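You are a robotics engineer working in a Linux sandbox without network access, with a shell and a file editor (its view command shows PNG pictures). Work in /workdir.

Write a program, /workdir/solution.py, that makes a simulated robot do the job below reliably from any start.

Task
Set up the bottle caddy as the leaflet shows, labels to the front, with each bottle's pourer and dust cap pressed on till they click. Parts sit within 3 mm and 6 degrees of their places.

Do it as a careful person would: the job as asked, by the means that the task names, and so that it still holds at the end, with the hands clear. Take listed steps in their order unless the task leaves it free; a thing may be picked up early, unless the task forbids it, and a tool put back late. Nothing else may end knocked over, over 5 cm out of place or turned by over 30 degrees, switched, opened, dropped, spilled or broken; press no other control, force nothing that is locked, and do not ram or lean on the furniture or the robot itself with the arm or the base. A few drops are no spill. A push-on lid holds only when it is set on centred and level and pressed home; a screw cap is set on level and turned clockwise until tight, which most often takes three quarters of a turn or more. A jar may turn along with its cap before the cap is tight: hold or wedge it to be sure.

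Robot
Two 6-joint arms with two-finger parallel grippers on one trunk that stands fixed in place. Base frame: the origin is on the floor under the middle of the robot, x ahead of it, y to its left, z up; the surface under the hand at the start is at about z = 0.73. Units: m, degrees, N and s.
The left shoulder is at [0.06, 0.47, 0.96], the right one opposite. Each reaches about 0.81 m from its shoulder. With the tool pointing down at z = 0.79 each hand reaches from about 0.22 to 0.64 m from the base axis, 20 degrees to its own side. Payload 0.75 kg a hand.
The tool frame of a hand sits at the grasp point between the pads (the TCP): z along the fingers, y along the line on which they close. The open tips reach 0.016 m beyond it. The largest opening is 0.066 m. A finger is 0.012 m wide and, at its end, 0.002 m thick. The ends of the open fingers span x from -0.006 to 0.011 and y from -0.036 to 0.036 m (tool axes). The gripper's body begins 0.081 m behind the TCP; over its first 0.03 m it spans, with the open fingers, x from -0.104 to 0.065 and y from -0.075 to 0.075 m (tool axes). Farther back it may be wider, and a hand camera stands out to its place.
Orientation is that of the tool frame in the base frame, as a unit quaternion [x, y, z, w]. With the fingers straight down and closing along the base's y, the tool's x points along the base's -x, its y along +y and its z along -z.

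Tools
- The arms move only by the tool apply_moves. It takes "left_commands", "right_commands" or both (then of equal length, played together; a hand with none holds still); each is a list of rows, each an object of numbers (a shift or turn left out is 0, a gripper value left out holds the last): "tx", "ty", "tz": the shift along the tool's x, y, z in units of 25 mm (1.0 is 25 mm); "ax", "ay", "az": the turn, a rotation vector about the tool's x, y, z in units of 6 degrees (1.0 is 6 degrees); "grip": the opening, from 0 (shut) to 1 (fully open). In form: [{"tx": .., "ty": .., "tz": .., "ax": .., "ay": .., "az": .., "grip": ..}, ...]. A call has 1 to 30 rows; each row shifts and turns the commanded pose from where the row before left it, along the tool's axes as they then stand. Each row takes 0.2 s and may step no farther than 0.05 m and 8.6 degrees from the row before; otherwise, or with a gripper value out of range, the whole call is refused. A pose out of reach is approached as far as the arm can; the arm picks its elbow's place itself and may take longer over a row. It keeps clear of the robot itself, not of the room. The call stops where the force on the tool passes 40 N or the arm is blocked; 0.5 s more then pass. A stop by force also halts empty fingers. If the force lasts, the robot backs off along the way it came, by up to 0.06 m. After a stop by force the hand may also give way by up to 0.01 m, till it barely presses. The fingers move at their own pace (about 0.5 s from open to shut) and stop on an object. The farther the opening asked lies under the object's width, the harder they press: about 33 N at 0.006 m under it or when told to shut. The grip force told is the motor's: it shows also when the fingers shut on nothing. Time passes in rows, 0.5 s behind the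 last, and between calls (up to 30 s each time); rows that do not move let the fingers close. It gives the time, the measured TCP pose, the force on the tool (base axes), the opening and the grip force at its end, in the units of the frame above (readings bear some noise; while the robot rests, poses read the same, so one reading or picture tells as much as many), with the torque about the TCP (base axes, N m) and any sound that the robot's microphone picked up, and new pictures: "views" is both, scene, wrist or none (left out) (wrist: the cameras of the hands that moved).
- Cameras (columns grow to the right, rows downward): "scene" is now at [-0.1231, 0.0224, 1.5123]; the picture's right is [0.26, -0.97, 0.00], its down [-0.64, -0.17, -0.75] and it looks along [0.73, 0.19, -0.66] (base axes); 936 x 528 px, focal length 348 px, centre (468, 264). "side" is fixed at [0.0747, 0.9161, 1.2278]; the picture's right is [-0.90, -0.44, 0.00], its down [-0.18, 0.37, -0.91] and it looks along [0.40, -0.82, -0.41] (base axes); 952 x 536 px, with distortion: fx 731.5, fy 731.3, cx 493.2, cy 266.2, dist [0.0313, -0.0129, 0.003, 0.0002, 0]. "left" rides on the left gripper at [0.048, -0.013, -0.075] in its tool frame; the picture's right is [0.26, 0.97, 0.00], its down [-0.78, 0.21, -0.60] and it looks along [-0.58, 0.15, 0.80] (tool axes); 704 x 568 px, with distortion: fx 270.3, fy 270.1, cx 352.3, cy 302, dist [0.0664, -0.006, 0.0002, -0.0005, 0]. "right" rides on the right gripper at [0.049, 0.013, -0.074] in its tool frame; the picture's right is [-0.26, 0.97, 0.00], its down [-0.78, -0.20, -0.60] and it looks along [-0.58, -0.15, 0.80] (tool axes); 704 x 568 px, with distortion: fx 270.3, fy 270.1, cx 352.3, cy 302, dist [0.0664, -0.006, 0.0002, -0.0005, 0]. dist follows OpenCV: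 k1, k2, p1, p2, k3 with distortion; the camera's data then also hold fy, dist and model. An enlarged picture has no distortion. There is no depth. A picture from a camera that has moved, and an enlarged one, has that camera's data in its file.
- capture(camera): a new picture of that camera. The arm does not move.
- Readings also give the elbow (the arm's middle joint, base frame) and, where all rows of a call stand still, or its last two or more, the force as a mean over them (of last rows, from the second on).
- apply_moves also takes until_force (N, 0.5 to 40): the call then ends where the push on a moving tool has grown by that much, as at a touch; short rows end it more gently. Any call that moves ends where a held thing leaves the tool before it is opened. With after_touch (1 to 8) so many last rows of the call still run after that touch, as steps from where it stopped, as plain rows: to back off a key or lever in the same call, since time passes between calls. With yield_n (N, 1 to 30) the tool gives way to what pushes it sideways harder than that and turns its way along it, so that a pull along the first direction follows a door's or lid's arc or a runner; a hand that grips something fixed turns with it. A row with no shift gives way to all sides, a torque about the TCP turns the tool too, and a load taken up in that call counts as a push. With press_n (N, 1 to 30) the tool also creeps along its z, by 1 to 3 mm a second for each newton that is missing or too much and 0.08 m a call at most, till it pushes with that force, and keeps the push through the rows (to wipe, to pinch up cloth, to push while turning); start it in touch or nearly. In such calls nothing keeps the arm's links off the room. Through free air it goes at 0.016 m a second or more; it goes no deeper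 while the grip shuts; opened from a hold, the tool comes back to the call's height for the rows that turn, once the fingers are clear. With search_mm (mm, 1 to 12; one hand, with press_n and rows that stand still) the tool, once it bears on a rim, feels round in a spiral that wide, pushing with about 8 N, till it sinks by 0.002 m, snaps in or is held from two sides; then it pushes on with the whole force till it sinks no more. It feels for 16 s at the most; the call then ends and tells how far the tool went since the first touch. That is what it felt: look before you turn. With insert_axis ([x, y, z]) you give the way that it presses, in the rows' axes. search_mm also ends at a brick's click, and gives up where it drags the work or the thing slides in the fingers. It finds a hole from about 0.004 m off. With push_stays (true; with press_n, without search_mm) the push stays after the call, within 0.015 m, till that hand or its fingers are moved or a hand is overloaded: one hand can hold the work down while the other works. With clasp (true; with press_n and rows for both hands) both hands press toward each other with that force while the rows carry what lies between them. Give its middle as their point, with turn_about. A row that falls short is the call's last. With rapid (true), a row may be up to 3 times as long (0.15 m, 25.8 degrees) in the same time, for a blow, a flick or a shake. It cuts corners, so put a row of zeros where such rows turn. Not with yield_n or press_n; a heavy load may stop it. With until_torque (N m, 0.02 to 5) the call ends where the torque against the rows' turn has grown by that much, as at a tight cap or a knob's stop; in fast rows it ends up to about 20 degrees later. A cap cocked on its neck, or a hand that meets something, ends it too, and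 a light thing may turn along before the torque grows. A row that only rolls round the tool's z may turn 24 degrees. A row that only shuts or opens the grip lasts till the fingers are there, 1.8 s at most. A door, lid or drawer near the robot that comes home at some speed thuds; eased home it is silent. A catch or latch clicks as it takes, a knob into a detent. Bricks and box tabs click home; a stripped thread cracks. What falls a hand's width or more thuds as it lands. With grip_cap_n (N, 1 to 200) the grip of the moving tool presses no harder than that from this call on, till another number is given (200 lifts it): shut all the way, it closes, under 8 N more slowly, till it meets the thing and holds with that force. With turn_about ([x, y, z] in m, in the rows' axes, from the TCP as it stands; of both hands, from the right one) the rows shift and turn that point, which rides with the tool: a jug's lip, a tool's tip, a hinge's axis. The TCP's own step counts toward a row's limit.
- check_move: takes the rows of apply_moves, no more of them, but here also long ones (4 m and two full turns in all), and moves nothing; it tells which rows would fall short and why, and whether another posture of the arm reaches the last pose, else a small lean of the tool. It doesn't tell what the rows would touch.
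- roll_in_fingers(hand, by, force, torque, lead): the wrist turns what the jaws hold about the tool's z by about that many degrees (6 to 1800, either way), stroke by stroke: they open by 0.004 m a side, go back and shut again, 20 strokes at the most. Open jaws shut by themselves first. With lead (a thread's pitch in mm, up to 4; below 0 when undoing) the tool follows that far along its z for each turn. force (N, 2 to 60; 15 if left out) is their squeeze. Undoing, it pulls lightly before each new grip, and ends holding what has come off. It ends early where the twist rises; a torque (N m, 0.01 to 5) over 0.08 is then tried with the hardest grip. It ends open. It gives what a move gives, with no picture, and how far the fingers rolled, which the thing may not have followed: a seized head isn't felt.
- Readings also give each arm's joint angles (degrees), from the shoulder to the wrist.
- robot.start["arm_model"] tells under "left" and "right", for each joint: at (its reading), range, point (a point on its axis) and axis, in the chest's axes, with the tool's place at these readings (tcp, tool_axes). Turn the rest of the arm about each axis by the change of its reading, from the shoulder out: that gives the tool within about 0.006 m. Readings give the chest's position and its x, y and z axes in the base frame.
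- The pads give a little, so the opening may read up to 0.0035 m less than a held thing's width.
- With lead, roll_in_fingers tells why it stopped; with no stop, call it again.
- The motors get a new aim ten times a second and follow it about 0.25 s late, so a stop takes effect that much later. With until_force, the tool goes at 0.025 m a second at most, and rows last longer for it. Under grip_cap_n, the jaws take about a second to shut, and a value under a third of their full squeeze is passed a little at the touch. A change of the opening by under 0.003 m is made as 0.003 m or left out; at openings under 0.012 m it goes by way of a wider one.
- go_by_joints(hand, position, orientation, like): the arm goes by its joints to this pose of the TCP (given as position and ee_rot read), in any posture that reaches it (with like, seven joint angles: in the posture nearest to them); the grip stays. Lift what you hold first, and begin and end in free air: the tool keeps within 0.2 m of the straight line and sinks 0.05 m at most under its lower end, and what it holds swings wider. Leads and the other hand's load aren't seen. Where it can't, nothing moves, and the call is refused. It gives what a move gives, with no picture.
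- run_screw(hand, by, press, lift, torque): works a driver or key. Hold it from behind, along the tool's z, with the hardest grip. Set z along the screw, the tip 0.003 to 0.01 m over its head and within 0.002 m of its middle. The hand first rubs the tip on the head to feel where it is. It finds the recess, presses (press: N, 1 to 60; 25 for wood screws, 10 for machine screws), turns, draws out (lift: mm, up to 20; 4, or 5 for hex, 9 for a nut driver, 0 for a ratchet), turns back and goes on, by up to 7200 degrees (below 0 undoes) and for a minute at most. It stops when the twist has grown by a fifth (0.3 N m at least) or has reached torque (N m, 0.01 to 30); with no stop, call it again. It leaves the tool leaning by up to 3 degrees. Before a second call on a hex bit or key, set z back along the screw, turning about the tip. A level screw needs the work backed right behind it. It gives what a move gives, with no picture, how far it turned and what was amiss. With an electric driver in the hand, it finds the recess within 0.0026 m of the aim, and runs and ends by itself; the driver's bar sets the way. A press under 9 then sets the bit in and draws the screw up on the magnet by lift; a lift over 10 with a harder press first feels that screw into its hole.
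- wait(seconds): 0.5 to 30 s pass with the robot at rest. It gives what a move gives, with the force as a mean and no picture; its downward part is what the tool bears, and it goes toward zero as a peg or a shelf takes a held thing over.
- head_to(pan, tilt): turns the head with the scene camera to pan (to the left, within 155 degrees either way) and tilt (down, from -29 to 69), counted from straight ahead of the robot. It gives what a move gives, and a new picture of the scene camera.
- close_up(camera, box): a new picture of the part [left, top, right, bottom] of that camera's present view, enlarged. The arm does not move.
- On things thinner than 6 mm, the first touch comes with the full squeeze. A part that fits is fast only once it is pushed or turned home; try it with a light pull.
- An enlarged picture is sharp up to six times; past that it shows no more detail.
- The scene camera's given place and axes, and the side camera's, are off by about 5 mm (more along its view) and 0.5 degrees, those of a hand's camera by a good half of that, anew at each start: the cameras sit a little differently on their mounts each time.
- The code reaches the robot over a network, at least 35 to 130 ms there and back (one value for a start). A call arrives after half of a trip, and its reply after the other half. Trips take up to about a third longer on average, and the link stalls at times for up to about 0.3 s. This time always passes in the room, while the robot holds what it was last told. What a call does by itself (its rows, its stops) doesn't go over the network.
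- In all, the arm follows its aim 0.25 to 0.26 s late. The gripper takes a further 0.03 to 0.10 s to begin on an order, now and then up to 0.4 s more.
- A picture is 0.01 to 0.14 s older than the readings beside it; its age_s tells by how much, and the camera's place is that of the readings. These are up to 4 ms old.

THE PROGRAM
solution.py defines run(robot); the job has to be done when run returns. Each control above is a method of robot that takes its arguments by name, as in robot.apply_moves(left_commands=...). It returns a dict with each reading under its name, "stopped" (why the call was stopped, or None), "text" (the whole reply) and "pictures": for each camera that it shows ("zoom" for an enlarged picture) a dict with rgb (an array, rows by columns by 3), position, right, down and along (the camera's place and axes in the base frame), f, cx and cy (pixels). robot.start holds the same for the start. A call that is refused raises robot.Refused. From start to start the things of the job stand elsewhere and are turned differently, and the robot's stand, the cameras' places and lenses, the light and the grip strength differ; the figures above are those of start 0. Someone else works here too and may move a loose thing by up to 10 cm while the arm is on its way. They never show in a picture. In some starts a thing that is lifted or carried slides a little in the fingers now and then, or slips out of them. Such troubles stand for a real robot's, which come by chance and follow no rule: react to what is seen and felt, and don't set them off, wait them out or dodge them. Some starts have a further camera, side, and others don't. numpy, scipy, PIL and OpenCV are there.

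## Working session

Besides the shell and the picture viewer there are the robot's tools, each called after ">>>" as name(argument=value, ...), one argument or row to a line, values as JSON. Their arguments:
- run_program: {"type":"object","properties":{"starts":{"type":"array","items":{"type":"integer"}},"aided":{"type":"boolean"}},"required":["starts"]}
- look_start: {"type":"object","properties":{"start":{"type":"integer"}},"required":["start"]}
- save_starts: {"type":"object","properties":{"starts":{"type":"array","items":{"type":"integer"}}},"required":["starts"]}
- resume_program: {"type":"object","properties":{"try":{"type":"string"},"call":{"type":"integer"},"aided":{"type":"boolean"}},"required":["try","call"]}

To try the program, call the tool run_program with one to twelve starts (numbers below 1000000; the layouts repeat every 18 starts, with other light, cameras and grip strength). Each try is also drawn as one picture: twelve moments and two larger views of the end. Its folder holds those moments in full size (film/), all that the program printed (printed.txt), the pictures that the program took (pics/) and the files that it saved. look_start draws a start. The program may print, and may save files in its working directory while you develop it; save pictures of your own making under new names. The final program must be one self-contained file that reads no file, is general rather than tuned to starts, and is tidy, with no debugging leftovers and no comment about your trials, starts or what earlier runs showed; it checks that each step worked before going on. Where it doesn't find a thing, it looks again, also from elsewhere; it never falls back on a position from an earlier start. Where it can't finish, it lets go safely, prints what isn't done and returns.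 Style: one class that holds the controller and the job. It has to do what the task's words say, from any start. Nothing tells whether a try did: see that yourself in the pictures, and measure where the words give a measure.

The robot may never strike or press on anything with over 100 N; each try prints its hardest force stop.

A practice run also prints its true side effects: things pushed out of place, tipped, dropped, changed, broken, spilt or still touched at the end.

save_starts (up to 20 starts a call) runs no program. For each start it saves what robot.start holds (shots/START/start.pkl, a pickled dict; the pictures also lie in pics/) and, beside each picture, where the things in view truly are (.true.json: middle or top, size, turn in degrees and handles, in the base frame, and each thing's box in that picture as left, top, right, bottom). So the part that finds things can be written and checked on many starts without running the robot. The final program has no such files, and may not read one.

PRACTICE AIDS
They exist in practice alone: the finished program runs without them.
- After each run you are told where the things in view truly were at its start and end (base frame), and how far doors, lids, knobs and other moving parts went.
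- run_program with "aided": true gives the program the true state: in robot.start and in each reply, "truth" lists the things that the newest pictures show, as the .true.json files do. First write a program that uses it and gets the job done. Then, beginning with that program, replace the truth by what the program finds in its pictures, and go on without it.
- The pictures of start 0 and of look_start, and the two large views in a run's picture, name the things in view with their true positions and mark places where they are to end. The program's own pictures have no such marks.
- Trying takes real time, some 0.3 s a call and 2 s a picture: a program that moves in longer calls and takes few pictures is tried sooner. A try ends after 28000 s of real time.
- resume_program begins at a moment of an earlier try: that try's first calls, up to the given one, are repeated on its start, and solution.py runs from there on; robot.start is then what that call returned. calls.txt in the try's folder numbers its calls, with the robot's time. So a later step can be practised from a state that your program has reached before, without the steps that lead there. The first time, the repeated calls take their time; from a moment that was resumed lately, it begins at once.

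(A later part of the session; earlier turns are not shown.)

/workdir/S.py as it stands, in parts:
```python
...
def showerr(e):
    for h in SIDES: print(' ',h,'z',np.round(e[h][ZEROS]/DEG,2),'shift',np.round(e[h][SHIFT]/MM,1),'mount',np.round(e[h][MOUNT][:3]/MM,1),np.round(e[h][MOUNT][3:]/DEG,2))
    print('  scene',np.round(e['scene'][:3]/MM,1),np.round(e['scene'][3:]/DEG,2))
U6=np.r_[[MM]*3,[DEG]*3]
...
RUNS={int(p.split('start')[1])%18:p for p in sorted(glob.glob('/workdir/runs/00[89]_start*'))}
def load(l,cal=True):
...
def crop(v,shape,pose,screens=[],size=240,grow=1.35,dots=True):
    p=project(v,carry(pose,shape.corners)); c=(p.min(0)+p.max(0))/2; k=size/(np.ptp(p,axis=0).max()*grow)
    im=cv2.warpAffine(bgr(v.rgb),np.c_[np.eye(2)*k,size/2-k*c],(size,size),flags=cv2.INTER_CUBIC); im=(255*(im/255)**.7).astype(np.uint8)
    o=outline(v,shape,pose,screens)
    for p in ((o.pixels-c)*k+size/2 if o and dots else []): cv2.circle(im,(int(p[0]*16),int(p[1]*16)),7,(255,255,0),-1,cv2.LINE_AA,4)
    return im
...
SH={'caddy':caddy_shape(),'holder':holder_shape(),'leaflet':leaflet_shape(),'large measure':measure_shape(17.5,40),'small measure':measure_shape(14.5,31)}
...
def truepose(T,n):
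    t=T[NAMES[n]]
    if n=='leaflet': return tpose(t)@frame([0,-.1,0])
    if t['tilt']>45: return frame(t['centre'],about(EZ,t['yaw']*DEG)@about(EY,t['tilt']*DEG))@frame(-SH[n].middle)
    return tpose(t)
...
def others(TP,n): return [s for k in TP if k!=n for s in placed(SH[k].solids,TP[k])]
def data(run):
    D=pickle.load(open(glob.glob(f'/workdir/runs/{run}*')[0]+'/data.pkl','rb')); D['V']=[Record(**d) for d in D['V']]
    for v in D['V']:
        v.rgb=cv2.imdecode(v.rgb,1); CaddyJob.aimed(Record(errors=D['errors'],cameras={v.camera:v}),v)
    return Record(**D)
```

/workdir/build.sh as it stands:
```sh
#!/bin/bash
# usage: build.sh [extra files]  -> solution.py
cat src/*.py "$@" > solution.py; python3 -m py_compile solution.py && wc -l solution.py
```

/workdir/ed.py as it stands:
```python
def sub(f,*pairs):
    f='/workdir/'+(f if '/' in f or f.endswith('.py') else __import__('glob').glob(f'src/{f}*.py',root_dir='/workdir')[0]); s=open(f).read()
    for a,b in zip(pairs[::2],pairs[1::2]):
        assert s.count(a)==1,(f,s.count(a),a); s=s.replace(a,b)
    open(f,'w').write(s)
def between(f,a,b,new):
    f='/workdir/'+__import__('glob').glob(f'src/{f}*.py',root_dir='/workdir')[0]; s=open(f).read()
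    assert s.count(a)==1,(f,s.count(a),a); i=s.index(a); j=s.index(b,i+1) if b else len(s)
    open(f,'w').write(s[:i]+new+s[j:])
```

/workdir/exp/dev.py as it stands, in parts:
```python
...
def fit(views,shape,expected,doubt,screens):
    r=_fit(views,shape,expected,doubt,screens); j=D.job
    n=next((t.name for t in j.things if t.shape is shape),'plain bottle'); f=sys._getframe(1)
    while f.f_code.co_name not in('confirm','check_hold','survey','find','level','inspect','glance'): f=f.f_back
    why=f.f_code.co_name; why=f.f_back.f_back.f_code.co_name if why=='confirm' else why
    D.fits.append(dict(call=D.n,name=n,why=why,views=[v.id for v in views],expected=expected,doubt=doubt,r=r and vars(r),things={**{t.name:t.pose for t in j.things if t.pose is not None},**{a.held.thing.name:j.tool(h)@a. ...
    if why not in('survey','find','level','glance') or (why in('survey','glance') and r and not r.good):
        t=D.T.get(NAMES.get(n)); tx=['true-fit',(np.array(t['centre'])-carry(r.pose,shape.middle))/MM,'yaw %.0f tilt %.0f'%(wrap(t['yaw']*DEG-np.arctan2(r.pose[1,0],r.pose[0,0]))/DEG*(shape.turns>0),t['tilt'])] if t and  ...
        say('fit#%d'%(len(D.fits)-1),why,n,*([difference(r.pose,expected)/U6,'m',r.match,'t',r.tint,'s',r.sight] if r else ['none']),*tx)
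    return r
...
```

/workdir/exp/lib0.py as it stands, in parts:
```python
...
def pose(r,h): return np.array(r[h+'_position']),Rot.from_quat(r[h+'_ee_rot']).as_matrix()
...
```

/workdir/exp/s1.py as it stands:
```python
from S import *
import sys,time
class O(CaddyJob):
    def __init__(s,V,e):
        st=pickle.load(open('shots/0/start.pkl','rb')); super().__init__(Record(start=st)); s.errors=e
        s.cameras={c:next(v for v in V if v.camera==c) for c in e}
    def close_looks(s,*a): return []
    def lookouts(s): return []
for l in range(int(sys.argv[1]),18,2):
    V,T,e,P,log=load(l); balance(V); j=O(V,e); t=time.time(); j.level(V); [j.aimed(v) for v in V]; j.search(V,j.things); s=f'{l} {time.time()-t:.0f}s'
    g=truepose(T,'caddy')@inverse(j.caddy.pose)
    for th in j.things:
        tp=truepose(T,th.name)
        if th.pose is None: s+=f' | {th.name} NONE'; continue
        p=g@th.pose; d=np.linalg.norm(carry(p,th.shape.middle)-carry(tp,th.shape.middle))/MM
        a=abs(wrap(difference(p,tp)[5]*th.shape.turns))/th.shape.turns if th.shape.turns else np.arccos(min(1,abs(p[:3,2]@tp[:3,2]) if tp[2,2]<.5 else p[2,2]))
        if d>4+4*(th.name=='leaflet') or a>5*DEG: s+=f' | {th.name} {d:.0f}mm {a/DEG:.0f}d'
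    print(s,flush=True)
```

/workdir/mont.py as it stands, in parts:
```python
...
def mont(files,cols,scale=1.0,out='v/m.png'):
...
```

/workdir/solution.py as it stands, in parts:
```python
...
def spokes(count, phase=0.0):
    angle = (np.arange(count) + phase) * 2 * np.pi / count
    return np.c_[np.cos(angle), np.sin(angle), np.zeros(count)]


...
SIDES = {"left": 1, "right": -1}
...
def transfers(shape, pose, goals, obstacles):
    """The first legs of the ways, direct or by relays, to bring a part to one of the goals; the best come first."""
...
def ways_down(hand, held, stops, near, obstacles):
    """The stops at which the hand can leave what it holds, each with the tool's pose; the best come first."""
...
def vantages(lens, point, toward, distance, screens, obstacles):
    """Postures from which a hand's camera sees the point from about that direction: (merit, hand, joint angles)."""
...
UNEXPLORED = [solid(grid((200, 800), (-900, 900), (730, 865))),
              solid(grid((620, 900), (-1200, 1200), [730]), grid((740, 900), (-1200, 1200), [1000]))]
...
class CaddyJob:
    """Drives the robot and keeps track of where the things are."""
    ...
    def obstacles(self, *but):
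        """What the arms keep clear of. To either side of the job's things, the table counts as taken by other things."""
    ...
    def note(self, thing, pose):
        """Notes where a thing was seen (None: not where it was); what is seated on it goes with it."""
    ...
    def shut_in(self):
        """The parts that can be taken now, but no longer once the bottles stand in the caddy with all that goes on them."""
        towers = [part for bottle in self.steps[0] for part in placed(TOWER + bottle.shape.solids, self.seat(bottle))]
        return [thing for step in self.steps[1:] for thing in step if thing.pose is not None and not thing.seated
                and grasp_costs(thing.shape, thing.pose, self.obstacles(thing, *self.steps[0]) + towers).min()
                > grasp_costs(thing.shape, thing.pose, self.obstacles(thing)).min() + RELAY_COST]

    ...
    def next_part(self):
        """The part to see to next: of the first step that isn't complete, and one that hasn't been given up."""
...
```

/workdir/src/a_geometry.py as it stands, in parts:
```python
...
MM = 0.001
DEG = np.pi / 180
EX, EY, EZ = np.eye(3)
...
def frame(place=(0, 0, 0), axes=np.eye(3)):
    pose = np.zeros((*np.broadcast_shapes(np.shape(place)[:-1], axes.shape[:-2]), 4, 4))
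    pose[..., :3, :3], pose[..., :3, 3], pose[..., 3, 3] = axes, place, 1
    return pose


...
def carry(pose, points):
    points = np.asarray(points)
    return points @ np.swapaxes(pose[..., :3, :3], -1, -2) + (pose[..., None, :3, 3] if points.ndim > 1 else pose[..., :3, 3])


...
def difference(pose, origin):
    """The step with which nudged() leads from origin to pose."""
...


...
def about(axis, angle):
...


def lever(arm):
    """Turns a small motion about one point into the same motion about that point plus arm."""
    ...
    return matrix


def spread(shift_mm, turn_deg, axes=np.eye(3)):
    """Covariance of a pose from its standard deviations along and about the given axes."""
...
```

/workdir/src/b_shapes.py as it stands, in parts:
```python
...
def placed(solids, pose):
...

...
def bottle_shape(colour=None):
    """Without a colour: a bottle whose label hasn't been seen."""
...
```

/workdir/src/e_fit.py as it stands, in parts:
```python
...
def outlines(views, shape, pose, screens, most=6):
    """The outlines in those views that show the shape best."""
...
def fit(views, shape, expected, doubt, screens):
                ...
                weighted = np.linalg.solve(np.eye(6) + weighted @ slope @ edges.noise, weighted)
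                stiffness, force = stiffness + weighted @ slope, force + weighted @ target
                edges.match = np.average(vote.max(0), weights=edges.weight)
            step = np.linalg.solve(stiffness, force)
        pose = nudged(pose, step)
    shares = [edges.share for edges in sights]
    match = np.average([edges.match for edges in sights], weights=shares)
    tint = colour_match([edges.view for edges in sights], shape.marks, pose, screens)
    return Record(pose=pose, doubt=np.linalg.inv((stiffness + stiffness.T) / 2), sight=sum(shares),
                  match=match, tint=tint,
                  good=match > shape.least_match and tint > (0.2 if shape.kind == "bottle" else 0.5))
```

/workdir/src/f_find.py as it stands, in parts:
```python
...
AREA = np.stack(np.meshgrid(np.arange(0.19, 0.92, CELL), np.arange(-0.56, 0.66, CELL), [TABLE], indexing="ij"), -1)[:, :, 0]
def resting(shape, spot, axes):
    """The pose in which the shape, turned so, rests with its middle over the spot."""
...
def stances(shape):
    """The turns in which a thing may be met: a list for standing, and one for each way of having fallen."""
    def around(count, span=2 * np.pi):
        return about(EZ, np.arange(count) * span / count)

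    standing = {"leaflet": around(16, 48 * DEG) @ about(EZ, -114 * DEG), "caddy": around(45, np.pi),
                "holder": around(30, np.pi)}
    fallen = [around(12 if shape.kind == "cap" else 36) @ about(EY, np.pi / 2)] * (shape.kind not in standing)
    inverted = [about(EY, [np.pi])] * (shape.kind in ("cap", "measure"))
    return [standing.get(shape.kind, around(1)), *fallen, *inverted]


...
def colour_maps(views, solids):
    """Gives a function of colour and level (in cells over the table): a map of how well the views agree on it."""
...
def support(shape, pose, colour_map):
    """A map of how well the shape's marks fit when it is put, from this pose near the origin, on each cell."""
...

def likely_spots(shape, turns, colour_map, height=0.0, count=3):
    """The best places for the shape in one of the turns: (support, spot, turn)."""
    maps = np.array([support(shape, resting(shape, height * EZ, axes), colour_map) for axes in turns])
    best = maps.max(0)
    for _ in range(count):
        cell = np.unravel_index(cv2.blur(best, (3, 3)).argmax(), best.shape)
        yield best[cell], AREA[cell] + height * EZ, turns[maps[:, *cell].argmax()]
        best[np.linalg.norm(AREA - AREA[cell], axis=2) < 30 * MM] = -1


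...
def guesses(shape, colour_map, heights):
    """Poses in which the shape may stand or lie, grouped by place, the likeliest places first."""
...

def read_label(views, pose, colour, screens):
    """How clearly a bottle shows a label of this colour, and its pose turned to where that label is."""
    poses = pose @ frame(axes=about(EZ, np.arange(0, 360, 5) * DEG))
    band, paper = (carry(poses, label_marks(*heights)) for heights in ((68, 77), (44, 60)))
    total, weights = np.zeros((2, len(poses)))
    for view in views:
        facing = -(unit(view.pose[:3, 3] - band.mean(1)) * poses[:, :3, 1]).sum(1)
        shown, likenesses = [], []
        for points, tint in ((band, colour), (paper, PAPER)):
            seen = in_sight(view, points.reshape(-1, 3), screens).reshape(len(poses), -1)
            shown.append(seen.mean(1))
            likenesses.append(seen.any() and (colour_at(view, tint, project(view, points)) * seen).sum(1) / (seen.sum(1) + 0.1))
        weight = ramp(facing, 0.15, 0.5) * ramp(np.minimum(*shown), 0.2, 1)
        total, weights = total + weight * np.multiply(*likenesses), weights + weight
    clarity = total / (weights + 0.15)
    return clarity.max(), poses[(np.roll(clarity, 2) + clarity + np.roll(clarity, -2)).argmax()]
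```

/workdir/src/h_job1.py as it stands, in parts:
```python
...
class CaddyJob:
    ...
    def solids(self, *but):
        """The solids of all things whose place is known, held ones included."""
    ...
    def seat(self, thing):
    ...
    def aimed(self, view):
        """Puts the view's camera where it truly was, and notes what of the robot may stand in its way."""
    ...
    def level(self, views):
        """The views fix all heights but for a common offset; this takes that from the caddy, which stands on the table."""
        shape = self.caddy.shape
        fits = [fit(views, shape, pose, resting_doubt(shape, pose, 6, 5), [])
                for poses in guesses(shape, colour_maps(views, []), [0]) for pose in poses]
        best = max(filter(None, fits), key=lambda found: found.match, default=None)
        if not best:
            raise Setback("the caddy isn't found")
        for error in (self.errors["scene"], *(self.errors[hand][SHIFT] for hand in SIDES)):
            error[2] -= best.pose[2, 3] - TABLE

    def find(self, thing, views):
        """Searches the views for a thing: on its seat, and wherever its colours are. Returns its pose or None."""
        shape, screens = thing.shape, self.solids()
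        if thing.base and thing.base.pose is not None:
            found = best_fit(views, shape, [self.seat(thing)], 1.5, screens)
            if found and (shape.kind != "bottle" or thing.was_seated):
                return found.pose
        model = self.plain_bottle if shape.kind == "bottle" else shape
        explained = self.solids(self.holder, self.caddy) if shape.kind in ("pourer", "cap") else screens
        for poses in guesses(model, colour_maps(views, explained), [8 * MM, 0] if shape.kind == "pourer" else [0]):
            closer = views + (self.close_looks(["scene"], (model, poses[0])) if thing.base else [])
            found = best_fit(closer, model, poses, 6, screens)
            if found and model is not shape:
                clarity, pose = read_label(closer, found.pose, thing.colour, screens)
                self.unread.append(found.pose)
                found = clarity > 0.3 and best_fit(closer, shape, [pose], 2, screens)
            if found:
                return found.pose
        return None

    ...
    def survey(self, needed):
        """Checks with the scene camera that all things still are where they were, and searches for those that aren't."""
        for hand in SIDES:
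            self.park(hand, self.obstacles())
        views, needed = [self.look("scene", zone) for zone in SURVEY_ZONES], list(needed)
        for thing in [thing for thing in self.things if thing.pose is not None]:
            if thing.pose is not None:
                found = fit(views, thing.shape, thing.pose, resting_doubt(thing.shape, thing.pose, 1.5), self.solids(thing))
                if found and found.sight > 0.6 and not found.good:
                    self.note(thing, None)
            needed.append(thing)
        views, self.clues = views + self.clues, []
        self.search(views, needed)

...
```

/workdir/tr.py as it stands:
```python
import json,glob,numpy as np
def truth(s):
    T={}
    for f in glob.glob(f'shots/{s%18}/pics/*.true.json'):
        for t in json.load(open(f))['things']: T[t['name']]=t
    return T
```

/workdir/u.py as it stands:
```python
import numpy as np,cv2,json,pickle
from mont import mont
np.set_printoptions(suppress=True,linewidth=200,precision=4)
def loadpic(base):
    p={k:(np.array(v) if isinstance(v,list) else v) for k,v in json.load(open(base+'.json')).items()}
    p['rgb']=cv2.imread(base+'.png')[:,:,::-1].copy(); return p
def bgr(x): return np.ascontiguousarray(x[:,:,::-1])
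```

View /workdir/v/a.png

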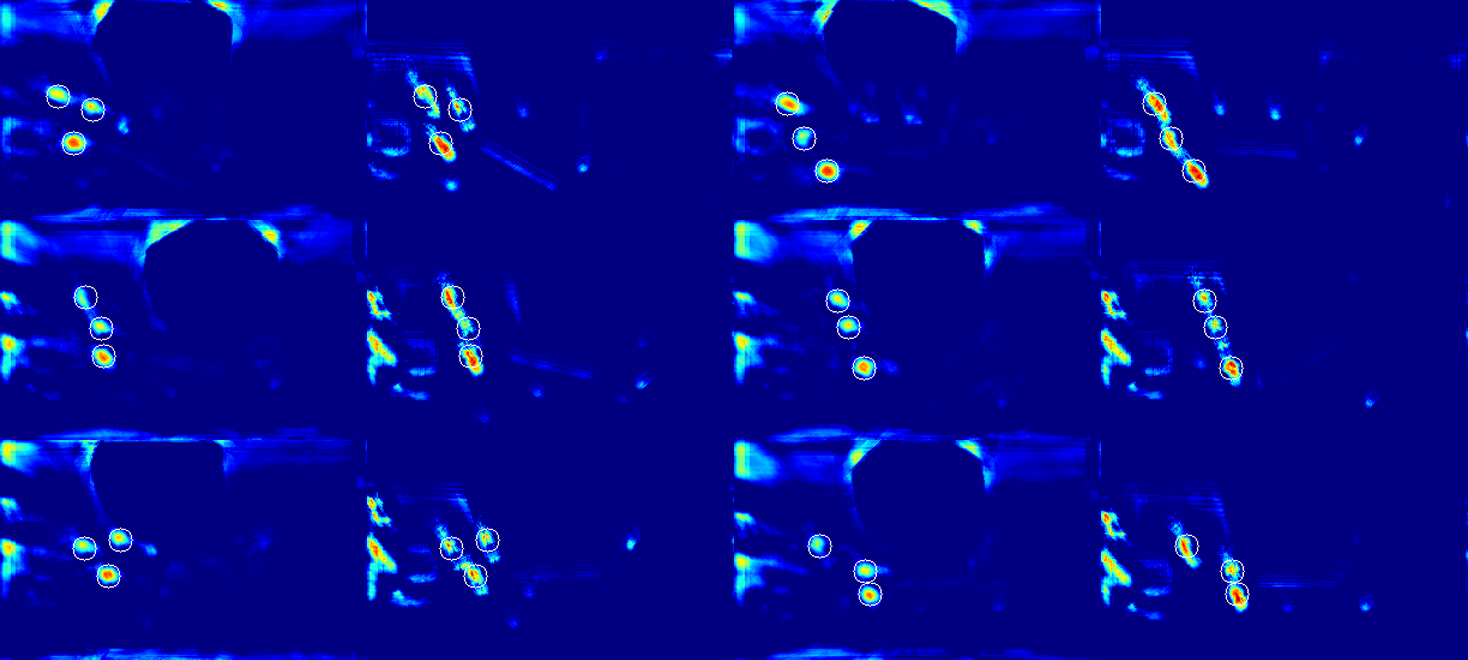

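```bash
cd /workdir && cat > /tmp/e.py <<'EOF'
from ed import *
between('f_','def likely_spots','def read_label','''def guesses(shape, colour_map, floors):
    """Lists of poses to try, one for each place that has the shape's colours; floors are (height, mask of cells)."""
    for (height, mask), turns in itertools.product(floors, stances(shape)[:1 if shape.kind == "cap" else None]):
        maps = np.array([support(shape, resting(shape, height * EZ, axes), colour_map) for axes in turns])
        best = cv2.blur(maps.max(0), (3, 3)) * mask
        for _ in range(8 if shape.kind == "bottle" and len(turns) == 1 else 4):
            cell = np.unravel_index(best.argmax(), best.shape)
            if best[cell] < 0.15:
                break
            spot = AREA[cell] + height * EZ
            if shape.kind == "cap":
                yield [resting(shape, spot, axes) for axes in np.vstack(stances(shape))]
            else:
                yield look_alikes(shape, resting(shape, spot, turns[maps[:, *cell].argmax()]))
            best[np.linalg.norm(AREA - AREA[cell], axis=2) < 24 * MM] = 0


def footprint(solids):
    """A mask of the cells on which the solids stand."""
    cells = np.concatenate([AREA + 5 * MM * EZ, np.ones((*AREA.shape[:2], 1))], axis=2)
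    return np.any([(cells @ part.planes.T).max(2) < 0 for part in solids], axis=0)


def look_alikes(shape, pose):
    """The pose, and those about the same middle that are easily taken for it."""
    yaws = (0, 180) if shape.kind == "caddy" or abs(pose[2, 2]) < 0.5 else (0, 30, 60) if shape.turns == 4 else (0,)
    return [frame(carry(pose, shape.middle), about(EZ, yaw * DEG) @ pose[:3, :3]) @ frame(-shape.middle) for yaw in yaws]


def resting_doubt(shape, pose, shift_mm, height_mm=0.6):
    """The doubt about a thing that may have been pushed this far along what it rests on."""
    length = np.linalg.norm(((shape.corners - shape.middle) @ pose[:3, :3].T)[:, :2], axis=1).max()
    to_origin = lever(-pose[:3, :3] @ shape.middle)
    return to_origin @ spread((shift_mm, shift_mm, height_mm), (0.01, 0.01, min(shift_mm * MM / length / DEG, 15))) @ to_origin.T


def best_fit(views, shape, poses, shift_mm, screens, least=1.0):
    """The best of the fits that begin at these poses, upright ones preferred; None if none has this much merit."""
    fits = [fit(views, shape, pose, resting_doubt(shape, pose, shift_mm), screens) for pose in poses]
    return max((found for found in fits if found and found.merit > least and found.sight > 0.3),
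               key=lambda found: found.match + 0.02 * found.pose[2, 2], default=None)


''')
sub('f_','around(12 if shape.kind == "cap" else 36)','around(8 if shape.kind == "cap" else 36)')
sub('e_','''sight=sum(shares),
                  match=match, tint=tint,
                  good=match > shape.least_match and tint > (0.2 if shape.kind == "bottle" else 0.5))''',
'''sight=max(shares), match=match, tint=tint,
                  merit=min(match / shape.least_match, tint / (0.2 if shape.kind == "bottle" else 0.49)))''')
between('h_','    def find(self','    def lookouts','''    def floors(self, thing):
        """The heights at which a thing may rest, each with the cells where it may."""
        if not thing.base:
            return [(0, True)]
        holder, caddy = (footprint([] if under.pose is None else placed(under.shape.solids, under.pose))
                         for under in (self.holder, self.caddy))
        floors = [(8 * MM, holder), (0, ~holder & ~caddy & (AREA[..., 0] < 0.8)), (36 * MM, caddy), (24 * MM, holder | caddy)]
        return floors[thing.shape.kind != "pourer":]

    def find(self, thing, views):
        """Searches the views for a thing: on the seat where it was left, and wherever its colours are."""
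        shape, screens = thing.shape, self.solids()
        if thing.was_seated and thing.base.pose is not None:
            found = best_fit(views, shape, [self.seat(thing)], 1.5, screens)
            if found:
                return found.pose
        model = self.plain_bottle if shape.kind == "bottle" else shape
        explained = self.solids(self.holder, self.caddy) if shape.kind in ("pourer", "cap") else screens
        for poses in guesses(model, colour_maps(views, explained), self.floors(thing)):
            if not best_fit(views, model, poses, 6, screens, least=0.75):
                continue
            closer = views + self.close_looks(["scene"], (model, poses[0]))
            found = best_fit(closer, model, poses, 6, screens, least=0.85)
            if found and model is not shape:
                self.unread.append(found.pose)
                clarity, found.pose = read_label(closer, found.pose, thing.colour, screens)
                found = clarity > 0.3 and found
            found = found and best_fit(closer, shape, look_alikes(shape, found.pose), 2, screens)
            if found:
                return found.pose
        return None

''')
sub('h_','guesses(shape, colour_maps(views, []), [0])','guesses(shape, colour_maps(views, []), self.floors(self.caddy))','found.sight > 0.6 and not found.good','found.sight > 0.5 and found.merit < 1')
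sub('exp/dev.py','not r.good','r.merit<1')
EOF
./py /tmp/e.py; (./py exp/s1.py 0 > /tmp/o0 2>&1 & ./py exp/s1.py 1 > /tmp/o1 2>&1; wait); cat /tmp/o0 /tmp/o1
```

```text
0 76s | red bottle NONE
2 52s
4 69s | red bottle NONE | green pourer 4mm 0d
6 44s
8 55s | green bottle NONE
10 43s
12 50s
14 52s | yellow cap 4mm 0d
16 52s | yellow cap 3mm 180d
1 64s | green bottle NONE | red cap 2mm 180d
3 60s
5 65s | green bottle NONE
7 44s | small measure 4mm 0d | red cap 4mm 1d
9 46s
11 48s
13 62s | green bottle NONE
15 43s
17 45s
```

```bash
cd /workdir && cat > /tmp/e.py <<'EOF'
from ed import *
sub('f_','found.match + 0.02 * found.pose[2, 2]','found.match + 0.05 * found.pose[2, 2]')
EOF
./py /tmp/e.py; ./build.sh exp/dev.py; python3 -m pyflakes solution.py 2>&1 | head; cat > exp/p2.py <<'EOF'
from S import *
import time
V,T,e,P,log=load(8); j=CaddyJob(Record(start=pickle.load(open('shots/0/start.pkl','rb'))))
for l in (8,4):
    T=pickle.load(open(RUNS[l]+'/data.pkl','rb'))['T']; j.span=[0,0]
    for t in j.things: j.note(t,truepose(T,t.name))
    t0=time.time(); print([t.name for t in j.shut_in()],time.time()-t0, j.next_part().name)
    for b in j.steps[0]:
        t0=time.time(); leg=next(transfers(b.shape,b.pose,[j.seat(b)],j.obstacles(b))); print(leg.hand,leg.stop[:3,3],len(ways_down(leg.hand,leg.held,[leg.stop],np.zeros(6),j.obstacles(b))),time.time()-t0)
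        for side in spokes(4):
            pt=carry(b.pose,.065*EZ)+.023*side; t0=time.time()
            print('  ',side.round(),[(round(m,2),h,(q/DEG).round()) for h in SIDES for m,h,q in vantages(j.cameras[h],pt,side,.19,j.solids(b),j.obstacles()+UNEXPLORED[:1])],round(time.time()-t0,1))
EOF
./py exp/p2.py | sed 's/np.float64//g;s/array//g' | head -24
```

```text
1739 solution.py
python3.13: No module named pyflakes
[] 0.8757736682891846 yellow bottle
left [ 0.39 -0.03  0.73] 1 0.5515758991241455
   [1. 0. 0.] [((-0.03), 'left', ([-10.,  58.,  30., -27.,  80.,  67.]))] 0.1
   [0. 1. 0.] [((0.89), 'left', ([ -2.,  42.,  67., -48.,  64.,  92.]))] 0.1
   [-1.  0.  0.] [((0.99), 'left', ([-29.,  25.,  98.,  53.,  25., -71.]))] 0.1
   [-0. -1.  0.] [((0.62), 'left', ([-37.,  42.,  68.,  47.,  50., -77.]))] 0.1
left [0.5598 0.003  0.74  ] 1 0.4771418571472168
   [1. 0. 0.] [((0.62), 'left', ([-27.,  47.,  58., -42.,  92., 113.])), ((0.26), 'right', ([ 47.,  51.,  42.,  27.,  72., -63.]))] 0.1
   [0. 1. 0.] [((0.99), 'left', ([-26.,  23., 101., -54.,  59., 109.])), ((0.26), 'right', ([ 68.,  60.,  25., -24.,  77.,  55.]))] 0.1
   [-1.  0.  0.] [((0.99), 'left', ([-70.,  19., 108.,  61.,  42., -99.])), ((0.99), 'right', ([ 75.,  42.,  66., -48.,  56.,  83.]))] 0.2
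   [-0. -1.  0.] [((0.75), 'left', ([ -63.,   58.,   28.,   29.,  102., -104.])), ((0.99), 'right', ([ 41.,  36.,  78.,  51.,  55., -90.]))] 0.2
left [ 0.5623 -0.067   0.74  ] 1 0.4477841854095459
   [1. 0. 0.] [((0.4), 'left', ([-28.,  51.,  38.,  -0.,  91., 152.]))] 0.1
   [0. 1. 0.] [((0.99), 'left', ([ -5.,  43.,  66., -44.,  84., 110.]))] 0.1
   [-1.  0.  0.] [((0.99), 'left', ([-38.,  15., 114.,  64.,  18., -80.]))] 0.1
   [-0. -1.  0.] [((0.89), 'left', ([-48.,  54.,  44.,  45.,  86., -98.]))] 0.1
['large measure'] 0.39089155197143555 yellow bottle
left [0.5126 0.2629 0.74  ] 1 0.0852508544921875
   [1. 0. 0.] [((0.59), 'left', ([  -2.,   57.,   27.,   11.,  107., -135.]))] 0.1
   [0. 1. 0.] [((0.99), 'left', ([ 23.,  60.,  32., -38., 114., 120.]))] 0.1
   [-1.  0.  0.] [((0.98), 'left', ([ 10.,   8., 126., -72.,  28., 101.]))] 0.1
   [-0. -1.  0.] [((0.99), 'left', ([ -22.,   42.,   67.,   45.,   81., -109.]))] 0.1
left [0.5102 0.193  0.74  ] 1 0.0877370834350586
   [1. 0. 0.] [((0.99), 'left', ([-15.,  42.,  68., -11., 114., 165.]))] 0.1
```

>>> run_program(
  starts=[3,22],
  aided=true,
)

```text
start 3: the program ran to its end; ended at 2119 s after 1102 calls; force stops 1, the hardest at 40 N; side effects: none; picture: runs/012_start3/film.png
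truly, at the start (base frame, m): bottle caddy middle [0.513, 0.041, 0.748], turned -94.0 degrees; square vermouth bottle middle [0.51, 0.39, 0.794], turned -129.0 degrees; square red bitter bottle middle [0.49, 0.291, 0.794], turned -96.0 degrees; square pimento dram bottle middle [0.58, 0.307, 0.794], turned -112.0 degrees; large thimble measure middle [0.339, 0.146, 0.75], turned 175.0 degrees; small thimble measure middle [0.391, -0.05, 0.745], turned -131.0 degrees; green pourer middle [0.483, -0.166, 0.774], turned -88.0 degrees; green dust cap middle [0.63, -0.219, 0.737], turned -169.0 degrees; red pourer middle [0.543, -0.164, 0.774], turned -88.0 degrees; red dust cap middle [0.354, -0.214, 0.742], turned -107.0 degrees; yellow pourer middle [0.423, -0.169, 0.774], turned -88.0 degrees; yellow dust cap middle [0.469, -0.251, 0.737], turned 106.0 degrees; pourer holder middle [0.483, -0.166, 0.742], turned -88.0 degrees
truly, at the end (base frame, m): bottle caddy middle [0.513, 0.041, 0.748], turned -94.0 degrees; square vermouth bottle middle [0.298, -0.03, 0.794], turned -105.0 degrees; square red bitter bottle middle [0.269, 0.088, 0.794], turned -105.0 degrees; square pimento dram bottle middle [0.51, 0.007, 0.804], turned -94.0 degrees; large thimble measure middle [0.339, 0.146, 0.75], turned 175.0 degrees; small thimble measure middle [0.391, -0.05, 0.745], turned -131.0 degrees; green pourer middle [0.483, -0.166, 0.774], turned -88.0 degrees; green dust cap middle [0.63, -0.219, 0.737], turned -169.0 degrees; red pourer middle [0.543, -0.164, 0.774], turned -88.0 degrees; red dust cap middle [0.354, -0.214, 0.742], turned -107.0 degrees; yellow pourer middle [0.423, -0.169, 0.774], turned -88.0 degrees; yellow dust cap middle [0.469, -0.251, 0.737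], turned 106.0 degrees; green mailer left inner wall middle [0.255, -0.673, 0.731], turned to 0.0 degrees (shut 90.0, open 0.0); green mailer left wall top middle [0.255, -0.703, 0.731], turned to 0.0 degrees (shut 90.0, open 0.0); cherry pick middle [0.395, 0.589, 0.753], turned -90.0 degrees; green mailer left outer wall middle [0.255, -0.734, 0.731], turned to -0.0 degrees (shut 90.0, open 0.0)
truly, parts that move: green mailer left inner wall turns from 90 (shut) to 0 (open) degrees: 0 at the start, 0 to 0 on the way, 0 at the end; green mailer left wall top turns from 90 (shut) to 0 (open) degrees: 0 at the start, 0 to 0 on the way, 0 at the end; green mailer left outer wall turns from 90 (shut) to 0 (open) degrees: -0 at the start, -0 to -0 on the way, -0 at the end; green mailer left front ear turns from 90 (shut) to 0 (open) degrees: -0 at the start, -0 to -0 on the way, -0 at the end; green mailer left lid wing turns from 90 (shut) to 0 (open) degrees: 0 at the start, 0 to 0 on the way, 0 at the end
Trying again: the caddy isn't where it was.
Trying again: the red bottle doesn't enter its seat.
Trying again: the green bottle doesn't enter its seat.
Trying again: the green bottle doesn't enter its seat.
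Trying again: the red bottle doesn't enter its seat.
Trying again: the red bottle sticks above its seat.
Trying again: the green bottle doesn't enter its seat.
Trying again: the green bottle doesn't enter its seat.
Trying again: the red bottle doesn't enter its seat.
Trying again: the red bottle doesn't enter its seat.
Trying again: the green bottle isn't found.
Trying again: the green bottle isn't found.
Trying again: the red bottle doesn't enter its seat.
Trying again: the red bottle doesn't enter its seat.
Trying again: the green bottle isn't found.
Trying again: the green bottle isn't found.
Not done: green bottle, red bottle, green pourer, red pourer, yellow pourer, green cap, red cap, yellow cap, large measure, small measure.
calls 1102 sim 2119.1 real 2693 cpu 398

start 22: the program ran to its end; ended at 1215 s after 724 calls; force stops 0; side effects: none; picture: runs/012_start22/film.png
truly, at the start (base frame, m): bottle caddy middle [0.509, 0.159, 0.748], turned -92.0 degrees; square vermouth bottle middle [0.577, 0.484, 0.794], turned -124.0 degrees; square red bitter bottle middle [0.352, 0.352, 0.794], turned 143.0 degrees; square pimento dram bottle middle [0.46, 0.428, 0.794], turned -18.0 degrees; large thimble measure middle [0.61, 0.086, 0.75], turned 39.0 degrees; small thimble measure middle [0.624, 0.287, 0.745], turned -94.0 degrees; green pourer middle [0.497, -0.074, 0.774], turned -82.0 degrees; green dust cap middle [0.56, -0.158, 0.737], turned 163.0 degrees; red pourer middle [0.557, -0.065, 0.774], turned -82.0 degrees; red dust cap middle [0.505, -0.214, 0.742], turned -116.0 degrees; yellow pourer middle [0.438, -0.082, 0.774], turned -82.0 degrees; yellow dust cap middle [0.631, -0.091, 0.742], turned -114.0 degrees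; pourer holder middle [0.497, -0.074, 0.742], turned -82.0 degrees
truly, at the end (base frame, m): bottle caddy middle [0.51, 0.159, 0.748], turned -92.0 degrees; square vermouth bottle middle [0.515, 0.264, 0.804], turned -93.0 degrees; square red bitter bottle middle [0.511, 0.194, 0.804], turned -92.0 degrees; square pimento dram bottle middle [0.509, 0.125, 0.804], turned -92.0 degrees; large thimble measure middle [0.521, 0.064, 0.774], turned 92.0 degrees; small thimble measure middle [0.489, 0.022, 0.769], turned -126.0 degrees; green pourer middle [0.515, 0.264, 0.884], turned -18.0 degrees; green dust cap middle [0.515, 0.264, 0.916], turned 55.0 degrees; red pourer middle [0.511, 0.194, 0.884], turned -18.0 degrees; red dust cap middle [0.511, 0.194, 0.916], turned -53.0 degrees; yellow pourer middle [0.509, 0.125, 0.884], turned -40.0 degrees; yellow dust cap middle [0.509, 0.125, 0.916], turned -114.0 degrees; green mailer left inner wall middle [0.255, -0.573, 0.731], turned to 0.0 degrees (shut 90.0, open 0.0); green mailer left wall top middle [0.255, -0.603, 0.731], turned to 0.0 degrees (shut 90.0, open 0.0); green mailer left outer wall middle [0.255, -0.634, 0.731], turned to -0.0 degrees (shut 90.0, open 0.0); green mailer left front ear middle [0.17, -0.639, 0.731], turned to -0.0 degrees (shut 90.0, open 0.0)
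truly, parts that move: green mailer left inner wall turns from 90 (shut) to 0 (open) degrees: 0 at the start, 0 to 0 on the way, 0 at the end; green mailer left wall top turns from 90 (shut) to 0 (open) degrees: 0 at the start, 0 to 0 on the way, 0 at the end; green mailer left outer wall turns from 90 (shut) to 0 (open) degrees: -0 at the start, -0 to -0 on the way, -0 at the end; green mailer left back ear turns from 90 (shut) to 0 (open) degrees: 0 at the start, 0 to 0 on the way, 0 at the end; green mailer left front ear turns from 90 (shut) to 0 (open) degrees: -0 at the start, -0 to -0 on the way, -0 at the end; green mailer left lid wing turns from 90 (shut) to 0 (open) degrees: 0 at the start, 0 to 0 on the way, 0 at the end
Trying again: the large measure isn't where it was.
Trying again: the red bottle sticks above its seat.
Trying again: the small measure sticks above its seat.
The caddy is set up.
calls 724 sim 1215.0 real 1250 cpu 152
```

```bash
cd /workdir; du -sh runs/012*; sed -n 1,110p runs/012_start3/log.txt | cut -c1-170
```

```text
156M	runs/012_start22
257M	runs/012_start3
  83   191 find leaflet #8-11 [643.4 27.2 732.3] up 1.00 m 0.56 t 0.81
  84   191 find caddy #11-17 [517.9 40.7 729.8] up 1.00 m 0.63 t 0.96
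  85   191 find holder #17-20 [487.9 -167.6 730.1] up 1.00 m 0.79 t 0.94
  90   191 find green bottle #20-60 [515.1 390.5 729.4] up 1.00 m 0.47 t 0.75
  91   191 find red bottle #60-67 [494.5 291.8 729.9] up 1.00 m 0.50 t 0.87
  92   191 find yellow bottle #67-74 [585.0 307.4 730.9] up 1.00 m 0.56 t 0.87
  93   191 find green pourer #74-77 [488.1 -167.6 737.0] up 1.00 m 0.51 t 0.87
  94   191 find red pourer #77-80 [548.4 -166.2 737.8] up 1.00 m 0.56 t 0.92
  95   191 find yellow pourer #80-83 [427.7 -169.3 736.2] up 1.00 m 0.45 t 0.91
  96   191 find large measure #83-86 [344.7 144.5 729.7] up 1.00 m 0.65 t 0.99
  97   191 find small measure #86-89 [395.7 -51.8 729.7] up 1.00 m 0.64 t 0.99
  98   191 find green cap #89-111 [647.5 -218.6 738.1] up 0.00 m 0.59 t 0.99
  99   191 find red cap #111-132 [358.9 -214.9 729.8] up 1.00 m 0.73 t 0.99
 100   191 find yellow cap #132-154 [477.6 -263.5 738.4] up -0.00 m 0.72 t 0.99
 103   191 pick yellow bottle
 107   276  fit#168 pick yellow bottle [-0.2 -0.3 -0.0 0.0 -0.0 -0.8] m 0.68 t 0.68 s 0.99 true-fit [-4.7 -0.0 -0.8] yaw -1 tilt 0
 108   278  settle 1 [0.6 -0.2 1.6] [0.1 -0.1 0.3] tilt 27 q3 89
 113   283  settle 5 [0.1 -0.3 -0.2] [0.6 -0.2 -0.5] tilt 27 q3 89
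 114   285  shut 26.00 33.20
 116   288  fit#169 check_hold yellow bottle [0.6 -0.1 -0.2 -0.0 -0.2 -1.2] m 0.67 t 0.69 s 0.93 true-fit [-4.5 0.8 0.4] yaw 0 tilt 0
 116   288  fit#170 check_hold yellow bottle [0.7 -0.4 1.7 -0.5 -0.7 -1.4] m 0.71 t 0.67 s 0.92 true-fit [-3.9 0.6 -1.5] yaw 1 tilt 0
 116   288 insert left
 119   294  fit#171 check_hold yellow bottle [-0.5 0.4 -0.1 0.1 0.1 0.2] m 0.67 t 0.25 s 0.93 true-fit [-3.2 2.2 -1.1] yaw 1 tilt 1
 119   294  fit#172 check_hold yellow bottle [-0.6 0.5 -0.2 0.1 0.1 0.3] m 0.68 t 0.25 s 0.93 true-fit [-3.2 2.1 -1.0] yaw 1 tilt 1
 119   294  fit#173 line_up caddy [-0.7 -0.8 0.7 -0.0 -0.0 -0.0] m 0.69 t 0.97 s 0.92 true-fit [-4.2 1.1 -0.5] yaw -0 tilt 0
 119   294  fit#174 line_up caddy [-0.5 -2.0 0.3 0.0 -0.0 0.1] m 0.53 t 0.97 s 0.92 true-fit [-4.4 2.3 -0.0] yaw 180 tilt 0
 122   298  settle 3 [-0.7 0.0 -10.8] [0.3 0.5 -0.0] tilt 27 q3 40
 126   301  settle 4 [0.5 -0.0 -8.7] [0.4 0.1 -0.0] tilt 27 q3 40
 126   301  enter left
 127   303   at [1.9 -1.4 22.1] F [2.7 -2.1 3.7] gap 26.00
 128   305   at [-0.4 -2.4 30.4] F [2.4 -2.8 -10.1] gap 26.00
 129   307   at [2.5 -2.4 22.1] F [3.5 -4.3 4.8] gap 26.00
 130   308   at [1.1 -1.1 29.2] F [1.4 -1.0 -11.4] gap 26.00
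 131   310   at [1.1 -1.0 20.6] F [22.9 -26.4 -2.2] gap 26.00
 132   312   at [2.2 0.4 3.2] F [-2.2 2.3 1.0] gap 26.00
 136   316  fit#175 inspect caddy [-0.9 -0.5 0.3 -0.0 -0.0 0.0] m 0.47 t 0.98 s 0.91 true-fit [-3.3 1.5 -0.8] yaw -0 tilt 0
 136   316  fit#176 inspect caddy [-0.5 -1.7 -0.2 0.0 -0.0 0.1] m 0.30 t 0.98 s 0.90 true-fit [-3.7 2.7 -0.2] yaw 180 tilt 0
 136   316  fit#177 inspect yellow bottle [-1.3 1.1 0.0 -0.0 0.0 -0.5] m 0.51 t 0.24 s 0.87 true-fit [-2.5 2.4 -0.8] yaw 0 tilt 0
 140   323 pick red bottle
 144   330  fit#192 pick red bottle [-0.2 -0.6 0.1 0.0 0.0 -1.8] m 0.58 t 0.86 s 1.00 true-fit [-4.4 -0.1 0.1] yaw -1 tilt 0
 146   334  settle 2 [0.5 0.5 0.5] [0.3 -0.1 -0.2] tilt 9 q3 95
 148   336  settle 2 [-0.0 -0.4 -0.2] [0.1 0.2 -0.2] tilt 9 q3 95
 149   337  shut 26.80 32.80
 151   340  fit#193 check_hold red bottle [-0.3 0.2 -0.3 0.1 0.2 -0.6] m 0.65 t 0.91 s 0.93 true-fit [-4.6 0.5 1.2] yaw -0 tilt 0
 151   340  fit#194 check_hold red bottle [-0.6 0.5 -1.0 0.4 0.6 -0.5] m 0.67 t 0.90 s 0.93 true-fit [-4.7 0.5 1.8] yaw -0 tilt 0
 151   340 insert left
 154   345  fit#195 check_hold red bottle [0.1 0.7 -0.4 0.4 0.1 -0.5] m 0.46 t 0.71 s 0.93 true-fit [8.3 3.8 0.7] yaw 1 tilt 1
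 154   345  fit#196 check_hold red bottle [-0.2 0.3 -1.2 0.4 0.5 -1.1] m 0.45 t 0.70 s 0.93 true-fit [8.1 4.2 1.5] yaw 1 tilt 1
 154   345  fit#197 line_up caddy [0.2 -1.8 0.2 -0.0 -0.0 0.0] m 0.39 t 0.92 s 0.81 true-fit [-3.5 3.3 -1.0] yaw -0 tilt 0
 154   345  fit#198 line_up caddy [0.1 -1.7 0.5 -0.0 0.0 0.1] m 0.38 t 0.92 s 0.81 true-fit [-3.4 3.2 -1.3] yaw 180 tilt 0
 155   345  !! SETBACK the caddy isn't where it was
 155   345 back_off
 156   347  >> stopped stopped in row 5 (left hand): the force on the tool passed its limit at 40 N (the readings are from after the stop); the commanded pose is now the 
 162   358 find caddy #210-216 [518.5 40.4 729.6] up 1.00 m 0.58 t 0.91
 162   358 find yellow bottle #216-217 [515.0 5.9 739.5] up 1.00 m 0.52 t 0.39
 162   358 insert left
 166   372  fit#217 check_hold red bottle [-1.6 0.8 0.0 0.4 0.7 0.1] m 0.48 t 0.77 s 0.93 true-fit [5.2 4.0 0.2] yaw 1 tilt 1
 166   372  fit#218 check_hold red bottle [-2.1 1.2 -0.3 0.6 1.1 0.2] m 0.46 t 0.78 s 0.93 true-fit [5.2 4.0 0.5] yaw 1 tilt 1
 166   372  fit#219 line_up caddy [0.1 -0.3 -0.1 -0.0 -0.0 0.0] m 0.44 t 0.95 s 0.81 true-fit [-5.6 0.9 0.6] yaw -0 tilt 0
 166   372  fit#220 line_up caddy [0.0 -0.6 -0.1 0.0 -0.0 0.1] m 0.36 t 0.96 s 0.82 true-fit [-5.5 1.2 0.6] yaw 180 tilt 0
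 168   374  settle 2 [-0.5 0.2 16.3] [-0.5 -0.4 0.0] tilt 10 q3 37
 170   377  settle 2 [0.1 0.2 11.2] [-0.5 -0.3 0.2] tilt 10 q3 40
 170   377  enter left
 171   379   at [1.5 -0.9 23.6] F [7.6 -6.1 4.5] gap 26.80
 172   380   at [-1.2 -1.1 35.9] F [0.0 -1.0 -10.7] gap 26.80
 173   382   at [0.4 -0.0 23.4] F [-11.4 7.9 -1.0] gap 26.80
 174   384   at [2.5 -2.8 40.5] F [-2.1 1.4 -8.3] gap 26.80
 175   385   at [1.4 1.4 23.3] F [28.1 -23.3 -2.2] gap 26.80
 176   387   at [0.9 -1.1 42.0] F [2.0 -1.9 -8.3] gap 26.80
 177   389   at [-2.1 -1.6 24.4] F [-20.5 18.1 -6.0] gap 26.80
 178   390   at [-0.8 -5.2 41.8] F [-0.5 0.0 -8.8] gap 26.80
 179   392   at [-0.2 -4.4 24.9] F [-5.7 4.1 1.2] gap 26.80
 180   394   at [2.8 -7.3 46.8] F [20.3 -18.1 -0.3] gap 26.80
 181   396   at [5.4 -2.6 27.3] F [3.5 -2.6 2.8] gap 26.80
 182   397   at [8.8 -6.7 58.3] F [-19.7 16.8 -6.9] gap 26.80
 183   399   at [5.7 2.3 25.6] F [28.4 -22.5 -1.3] gap 26.80
 184   400   at [5.7 -1.9 49.7] F [-10.4 7.7 -9.1] gap 26.80
 185   402   at [1.2 1.0 24.3] F [28.1 -24.1 -2.2] gap 26.80
 186   404   at [-0.4 -1.2 41.8] F [-3.1 2.5 -10.7] gap 26.80
 187   406   at [-2.3 0.5 24.7] F [-5.3 5.9 0.4] gap 26.80
 188   407   at [-2.8 -3.2 43.1] F [-4.2 3.2 -9.9] gap 26.80
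 189   409   at [2.4 -7.3 29.5] F [3.6 -2.9 3.3] gap 26.80
 190   411   at [0.2 -8.2 47.6] F [-11.0 8.9 -9.2] gap 26.80
 191   413   at [3.2 -4.8 25.9] F [9.1 -7.0 5.0] gap 26.80
 192   414   at [2.8 -3.8 41.6] F [-9.4 7.5 -9.9] gap 26.80
 192   414   !! SETBACK the red bottle doesn't enter its seat
 192   414 back_off
 198   427 put_aside left
 198   427  set_down left
 202   438   fit#234 check_hold red bottle [-0.3 0.2 -0.2 0.2 0.3 1.1] m 0.64 t 0.82 s 0.93 true-fit [-4.2 1.3 2.1] yaw -1 tilt 2
 202   438   fit#235 check_hold red bottle [-0.5 0.4 -0.6 0.4 0.4 1.2] m 0.66 t 0.81 s 0.92 true-fit [-4.3 1.4 2.5] yaw -1 tilt 2
 204   442   settle 2 [0.5 -2.0 10.7] [-0.8 -0.7 -0.5] tilt 10 q3 106
 206   444   settle 2 [0.3 0.7 8.5] [-0.3 -0.5 -0.1] tilt 10 q3 107
 211   450   fit#236 set_down red bottle [0.9 -0.2 -0.2 -0.0 -0.0 -0.5] m 0.60 t 0.73 s 1.00 true-fit [-3.9 1.2 0.2] yaw -1 tilt 0
 215   456 pick green bottle
 219   463  fit#251 pick green bottle [0.3 0.2 0.1 0.0 -0.0 -0.6] m 0.51 t 0.80 s 1.00 true-fit [-5.3 -0.7 0.5] yaw 0 tilt 0
 221   466  settle 2 [0.0 -0.7 9.7] [-0.8 -0.7 -0.3] tilt -0 q3 88
 227   472  settle 6 [-0.2 -0.5 7.7] [-0.7 -0.4 -0.6] tilt -0 q3 89
 228   474  shut 26.80 32.60
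 230   477  fit#252 check_hold green bottle [0.5 0.5 0.0 0.1 -0.2 -0.1] m 0.61 t 0.90 s 0.93 true-fit [-5.0 -0.1 0.4] yaw 1 tilt 0
 230   477  fit#253 check_hold green bottle [1.9 -1.7 -4.5 -0.9 -1.0 -0.1] m 0.66 t 0.92 s 0.93 true-fit [-5.6 0.9 5.0] yaw 1 tilt 0
 230   477 insert left
 233   482  fit#254 check_hold green bottle [-0.6 0.2 0.2 0.1 0.2 0.7] m 0.54 t 0.58 s 0.93 true-fit [-0.4 2.4 -0.3] yaw 0 tilt 1
 233   482  fit#255 check_hold green bottle [-0.5 0.6 3.5 0.2 -0.2 0.8] m 0.53 t 0.58 s 0.92 true-fit [-0.0 2.2 -3.5] yaw 0 tilt 1
 233   482  fit#256 line_up caddy [-0.4 -0.9 -0.3 -0.0 -0.0 0.0] m 0.48 t 0.98 s 0.83 true-fit [-5.2 1.8 0.9] yaw -0 tilt 0
 233   482  fit#257 line_up caddy [-0.1 -0.9 -0.3 -0.0 -0.0 0.1] m 0.45 t 0.98 s 0.80 true-fit [-5.4 1.9 0.8] yaw 180 tilt 0
 235   486  settle 2 [0.3 -0.2 1.9] [-0.3 -0.1 0.1] tilt 1 q3 42
 237   488  settle 2 [0.4 -0.3 2.5] [-0.3 -0.1 -0.3] tilt 1 q3 43
 237   488  enter left
 238   490   at [3.2 -2.5 24.0] F [20.7 -13.4 9.4] gap 26.80
```

```bash
cd /workdir && grep stopped runs/012_start3/log.txt | head -2; cat >> S.py <<'EOF'
class R_:
    def __init__(s,run):
        s.__dict__.update(pickle.load(open(glob.glob(f'/workdir/runs/{run}')[0]+'/data.pkl','rb'))); s.c={}
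    def view(s,i):
        if i not in s.c:
            v=Record(**s.V[i]); v.rgb=cv2.imdecode(v.rgb,1); s.c[i]=CaddyJob.aimed(Record(errors=s.errors,cameras={c:Record(**d) for c,d in s.cameras.items()}),v)
        return s.c[i]
    def fit(s,k):
        f=Record(**s.fits[k]); f.V=[s.view(i) for i in f.views]; f.shape=SH.get(f.name) or bottle_shape(); f.screens=others(f.things,f.name); f.r=f.r and Record(**f.r); return f
    def show(s,*ks,size=380,cols=4,most=2,grow=1.3,dots=True):
        ims=[]
        for k in ks:
            f=s.fit(k); p=f.r.pose if f.r else f.expected
            ims+=[crop(v,f.shape,p,f.screens,size,grow,dots) for v in (f.V if len(f.V)<=most else [e.view for e in outlines(f.V,f.shape,p,f.screens,most)])]
        mont(ims,cols,1,'v/a.png')
EOF
./py -c "
from S import *
r=R_('012_start3'); r.show(171,173,195,197)
for n,k,o in r.log[149:157]: print(n,k,o.get('left_position'),o.get('left_joint angles'),o.get('left_force'),list(o)[:3] if 'left_position' not in o else '')
print(r.log[155][2]['text'][:600])
for k in (171,193,195): f=r.fit(k); print(difference(f.V[0].mount,r.cameras['left']['mount'])/U6)
showerr(r.errors)
"
```

```text
 156   347  >> stopped stopped in row 5 (left hand): the force on the tool passed its limit at 40 N (the readings are from after the stop); the commanded pose is now the measured one
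150 apply_moves [0.4918, 0.2958, 0.8917] [21.2, 24.4, 0.0, 88.7, 1.9, 63.6, -16.9] [0.0, -0.2, -12.2] 
151 close_up None None None ['stopped', 'text', '2.14 times; it has an f, cx and cy of its own']
152 apply_moves [0.5216, 0.0824, 0.9066] [40.5, 62.5, 0.0, 15.9, -1.6, 97.2, 4.9] [-2.0, 2.1, 1.6] 
153 capture None None None ['stopped', 'text', 'taken']
154 close_up None None None ['stopped', 'text', '6.00 times; it has an f, cx and cy of its own']
155 capture None None None ['stopped', 'text', 'taken']
156 apply_moves [0.5147, 0.088, 0.8861] [40.6, 62.2, 0.0, 20.4, -1.8, 96.4, 5.4] [14.7, -13.2, 6.5] 
157 apply_moves [0.4434, 0.5432, 1.0443] [-11.2, 2.5, 0.0, 90.2, 0.7, 82.1, 0.4] [15.2, 2.8, 2.0] 
time_s: 347.3
left_position: [0.5147, 0.088, 0.8861]
left_ee_rot: [0.3, 0.954, 0.011, 0.014]
left_force: [14.7, -13.2, 6.5]
left_moment: [0.31, 0.32, 0.02]
left_finger_gap: 0.0268
left_grasp_force: 33.1
left_joint angles: [40.6, 62.2, 0.0, 20.4, -1.8, 96.4, 5.4]
left_elbow: [0.2819, 0.2791, 1.0469]
right_position: [0.2244, -0.587, 1.0234]
right_ee_rot: [0.311, 0.95, 0.005, -0.009]
right_force: [1.5, -2.9, 2.0]
right_moment: [0.09, 0.04, 0.03]
right_finger_gap: 0.066
right_grasp_force: 0.1
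right_joint angles: [-35.7, -28.9, 0.0, 124.3, 0.2, 85.8, 0.5]
right_elbow: [-0.0149, -0.4159, 1.2509]
lef
[ 0.1762 -0.0091  0.0514  0.0173 -0.0097 -0.0301]
[-0.103   0.3956 -0.0622  0.0501  0.0777 -0.0842]
[ 0.0899  0.2725  0.2083 -0.0286  0.0005 -0.0003]
  left z [ 0.27 -0.41  0.15 -0.64 -4.56 -1.31] shift [-11.1  -0.3  -1.2] mount [ 0.3  0.8 -1.4] [ 0.22  0.13 -0.01]
  right z [-1.35 -0.29 -0.29  4.05  1.43  1.36] shift [ 6.  -3.9 -1.2] mount [ 0.4  1.9 -3.5] [-0.14  0.05  0.  ]
  scene [-0.9 -3.4 -2.9] [ 0.37 -0.52 -0.14]
```

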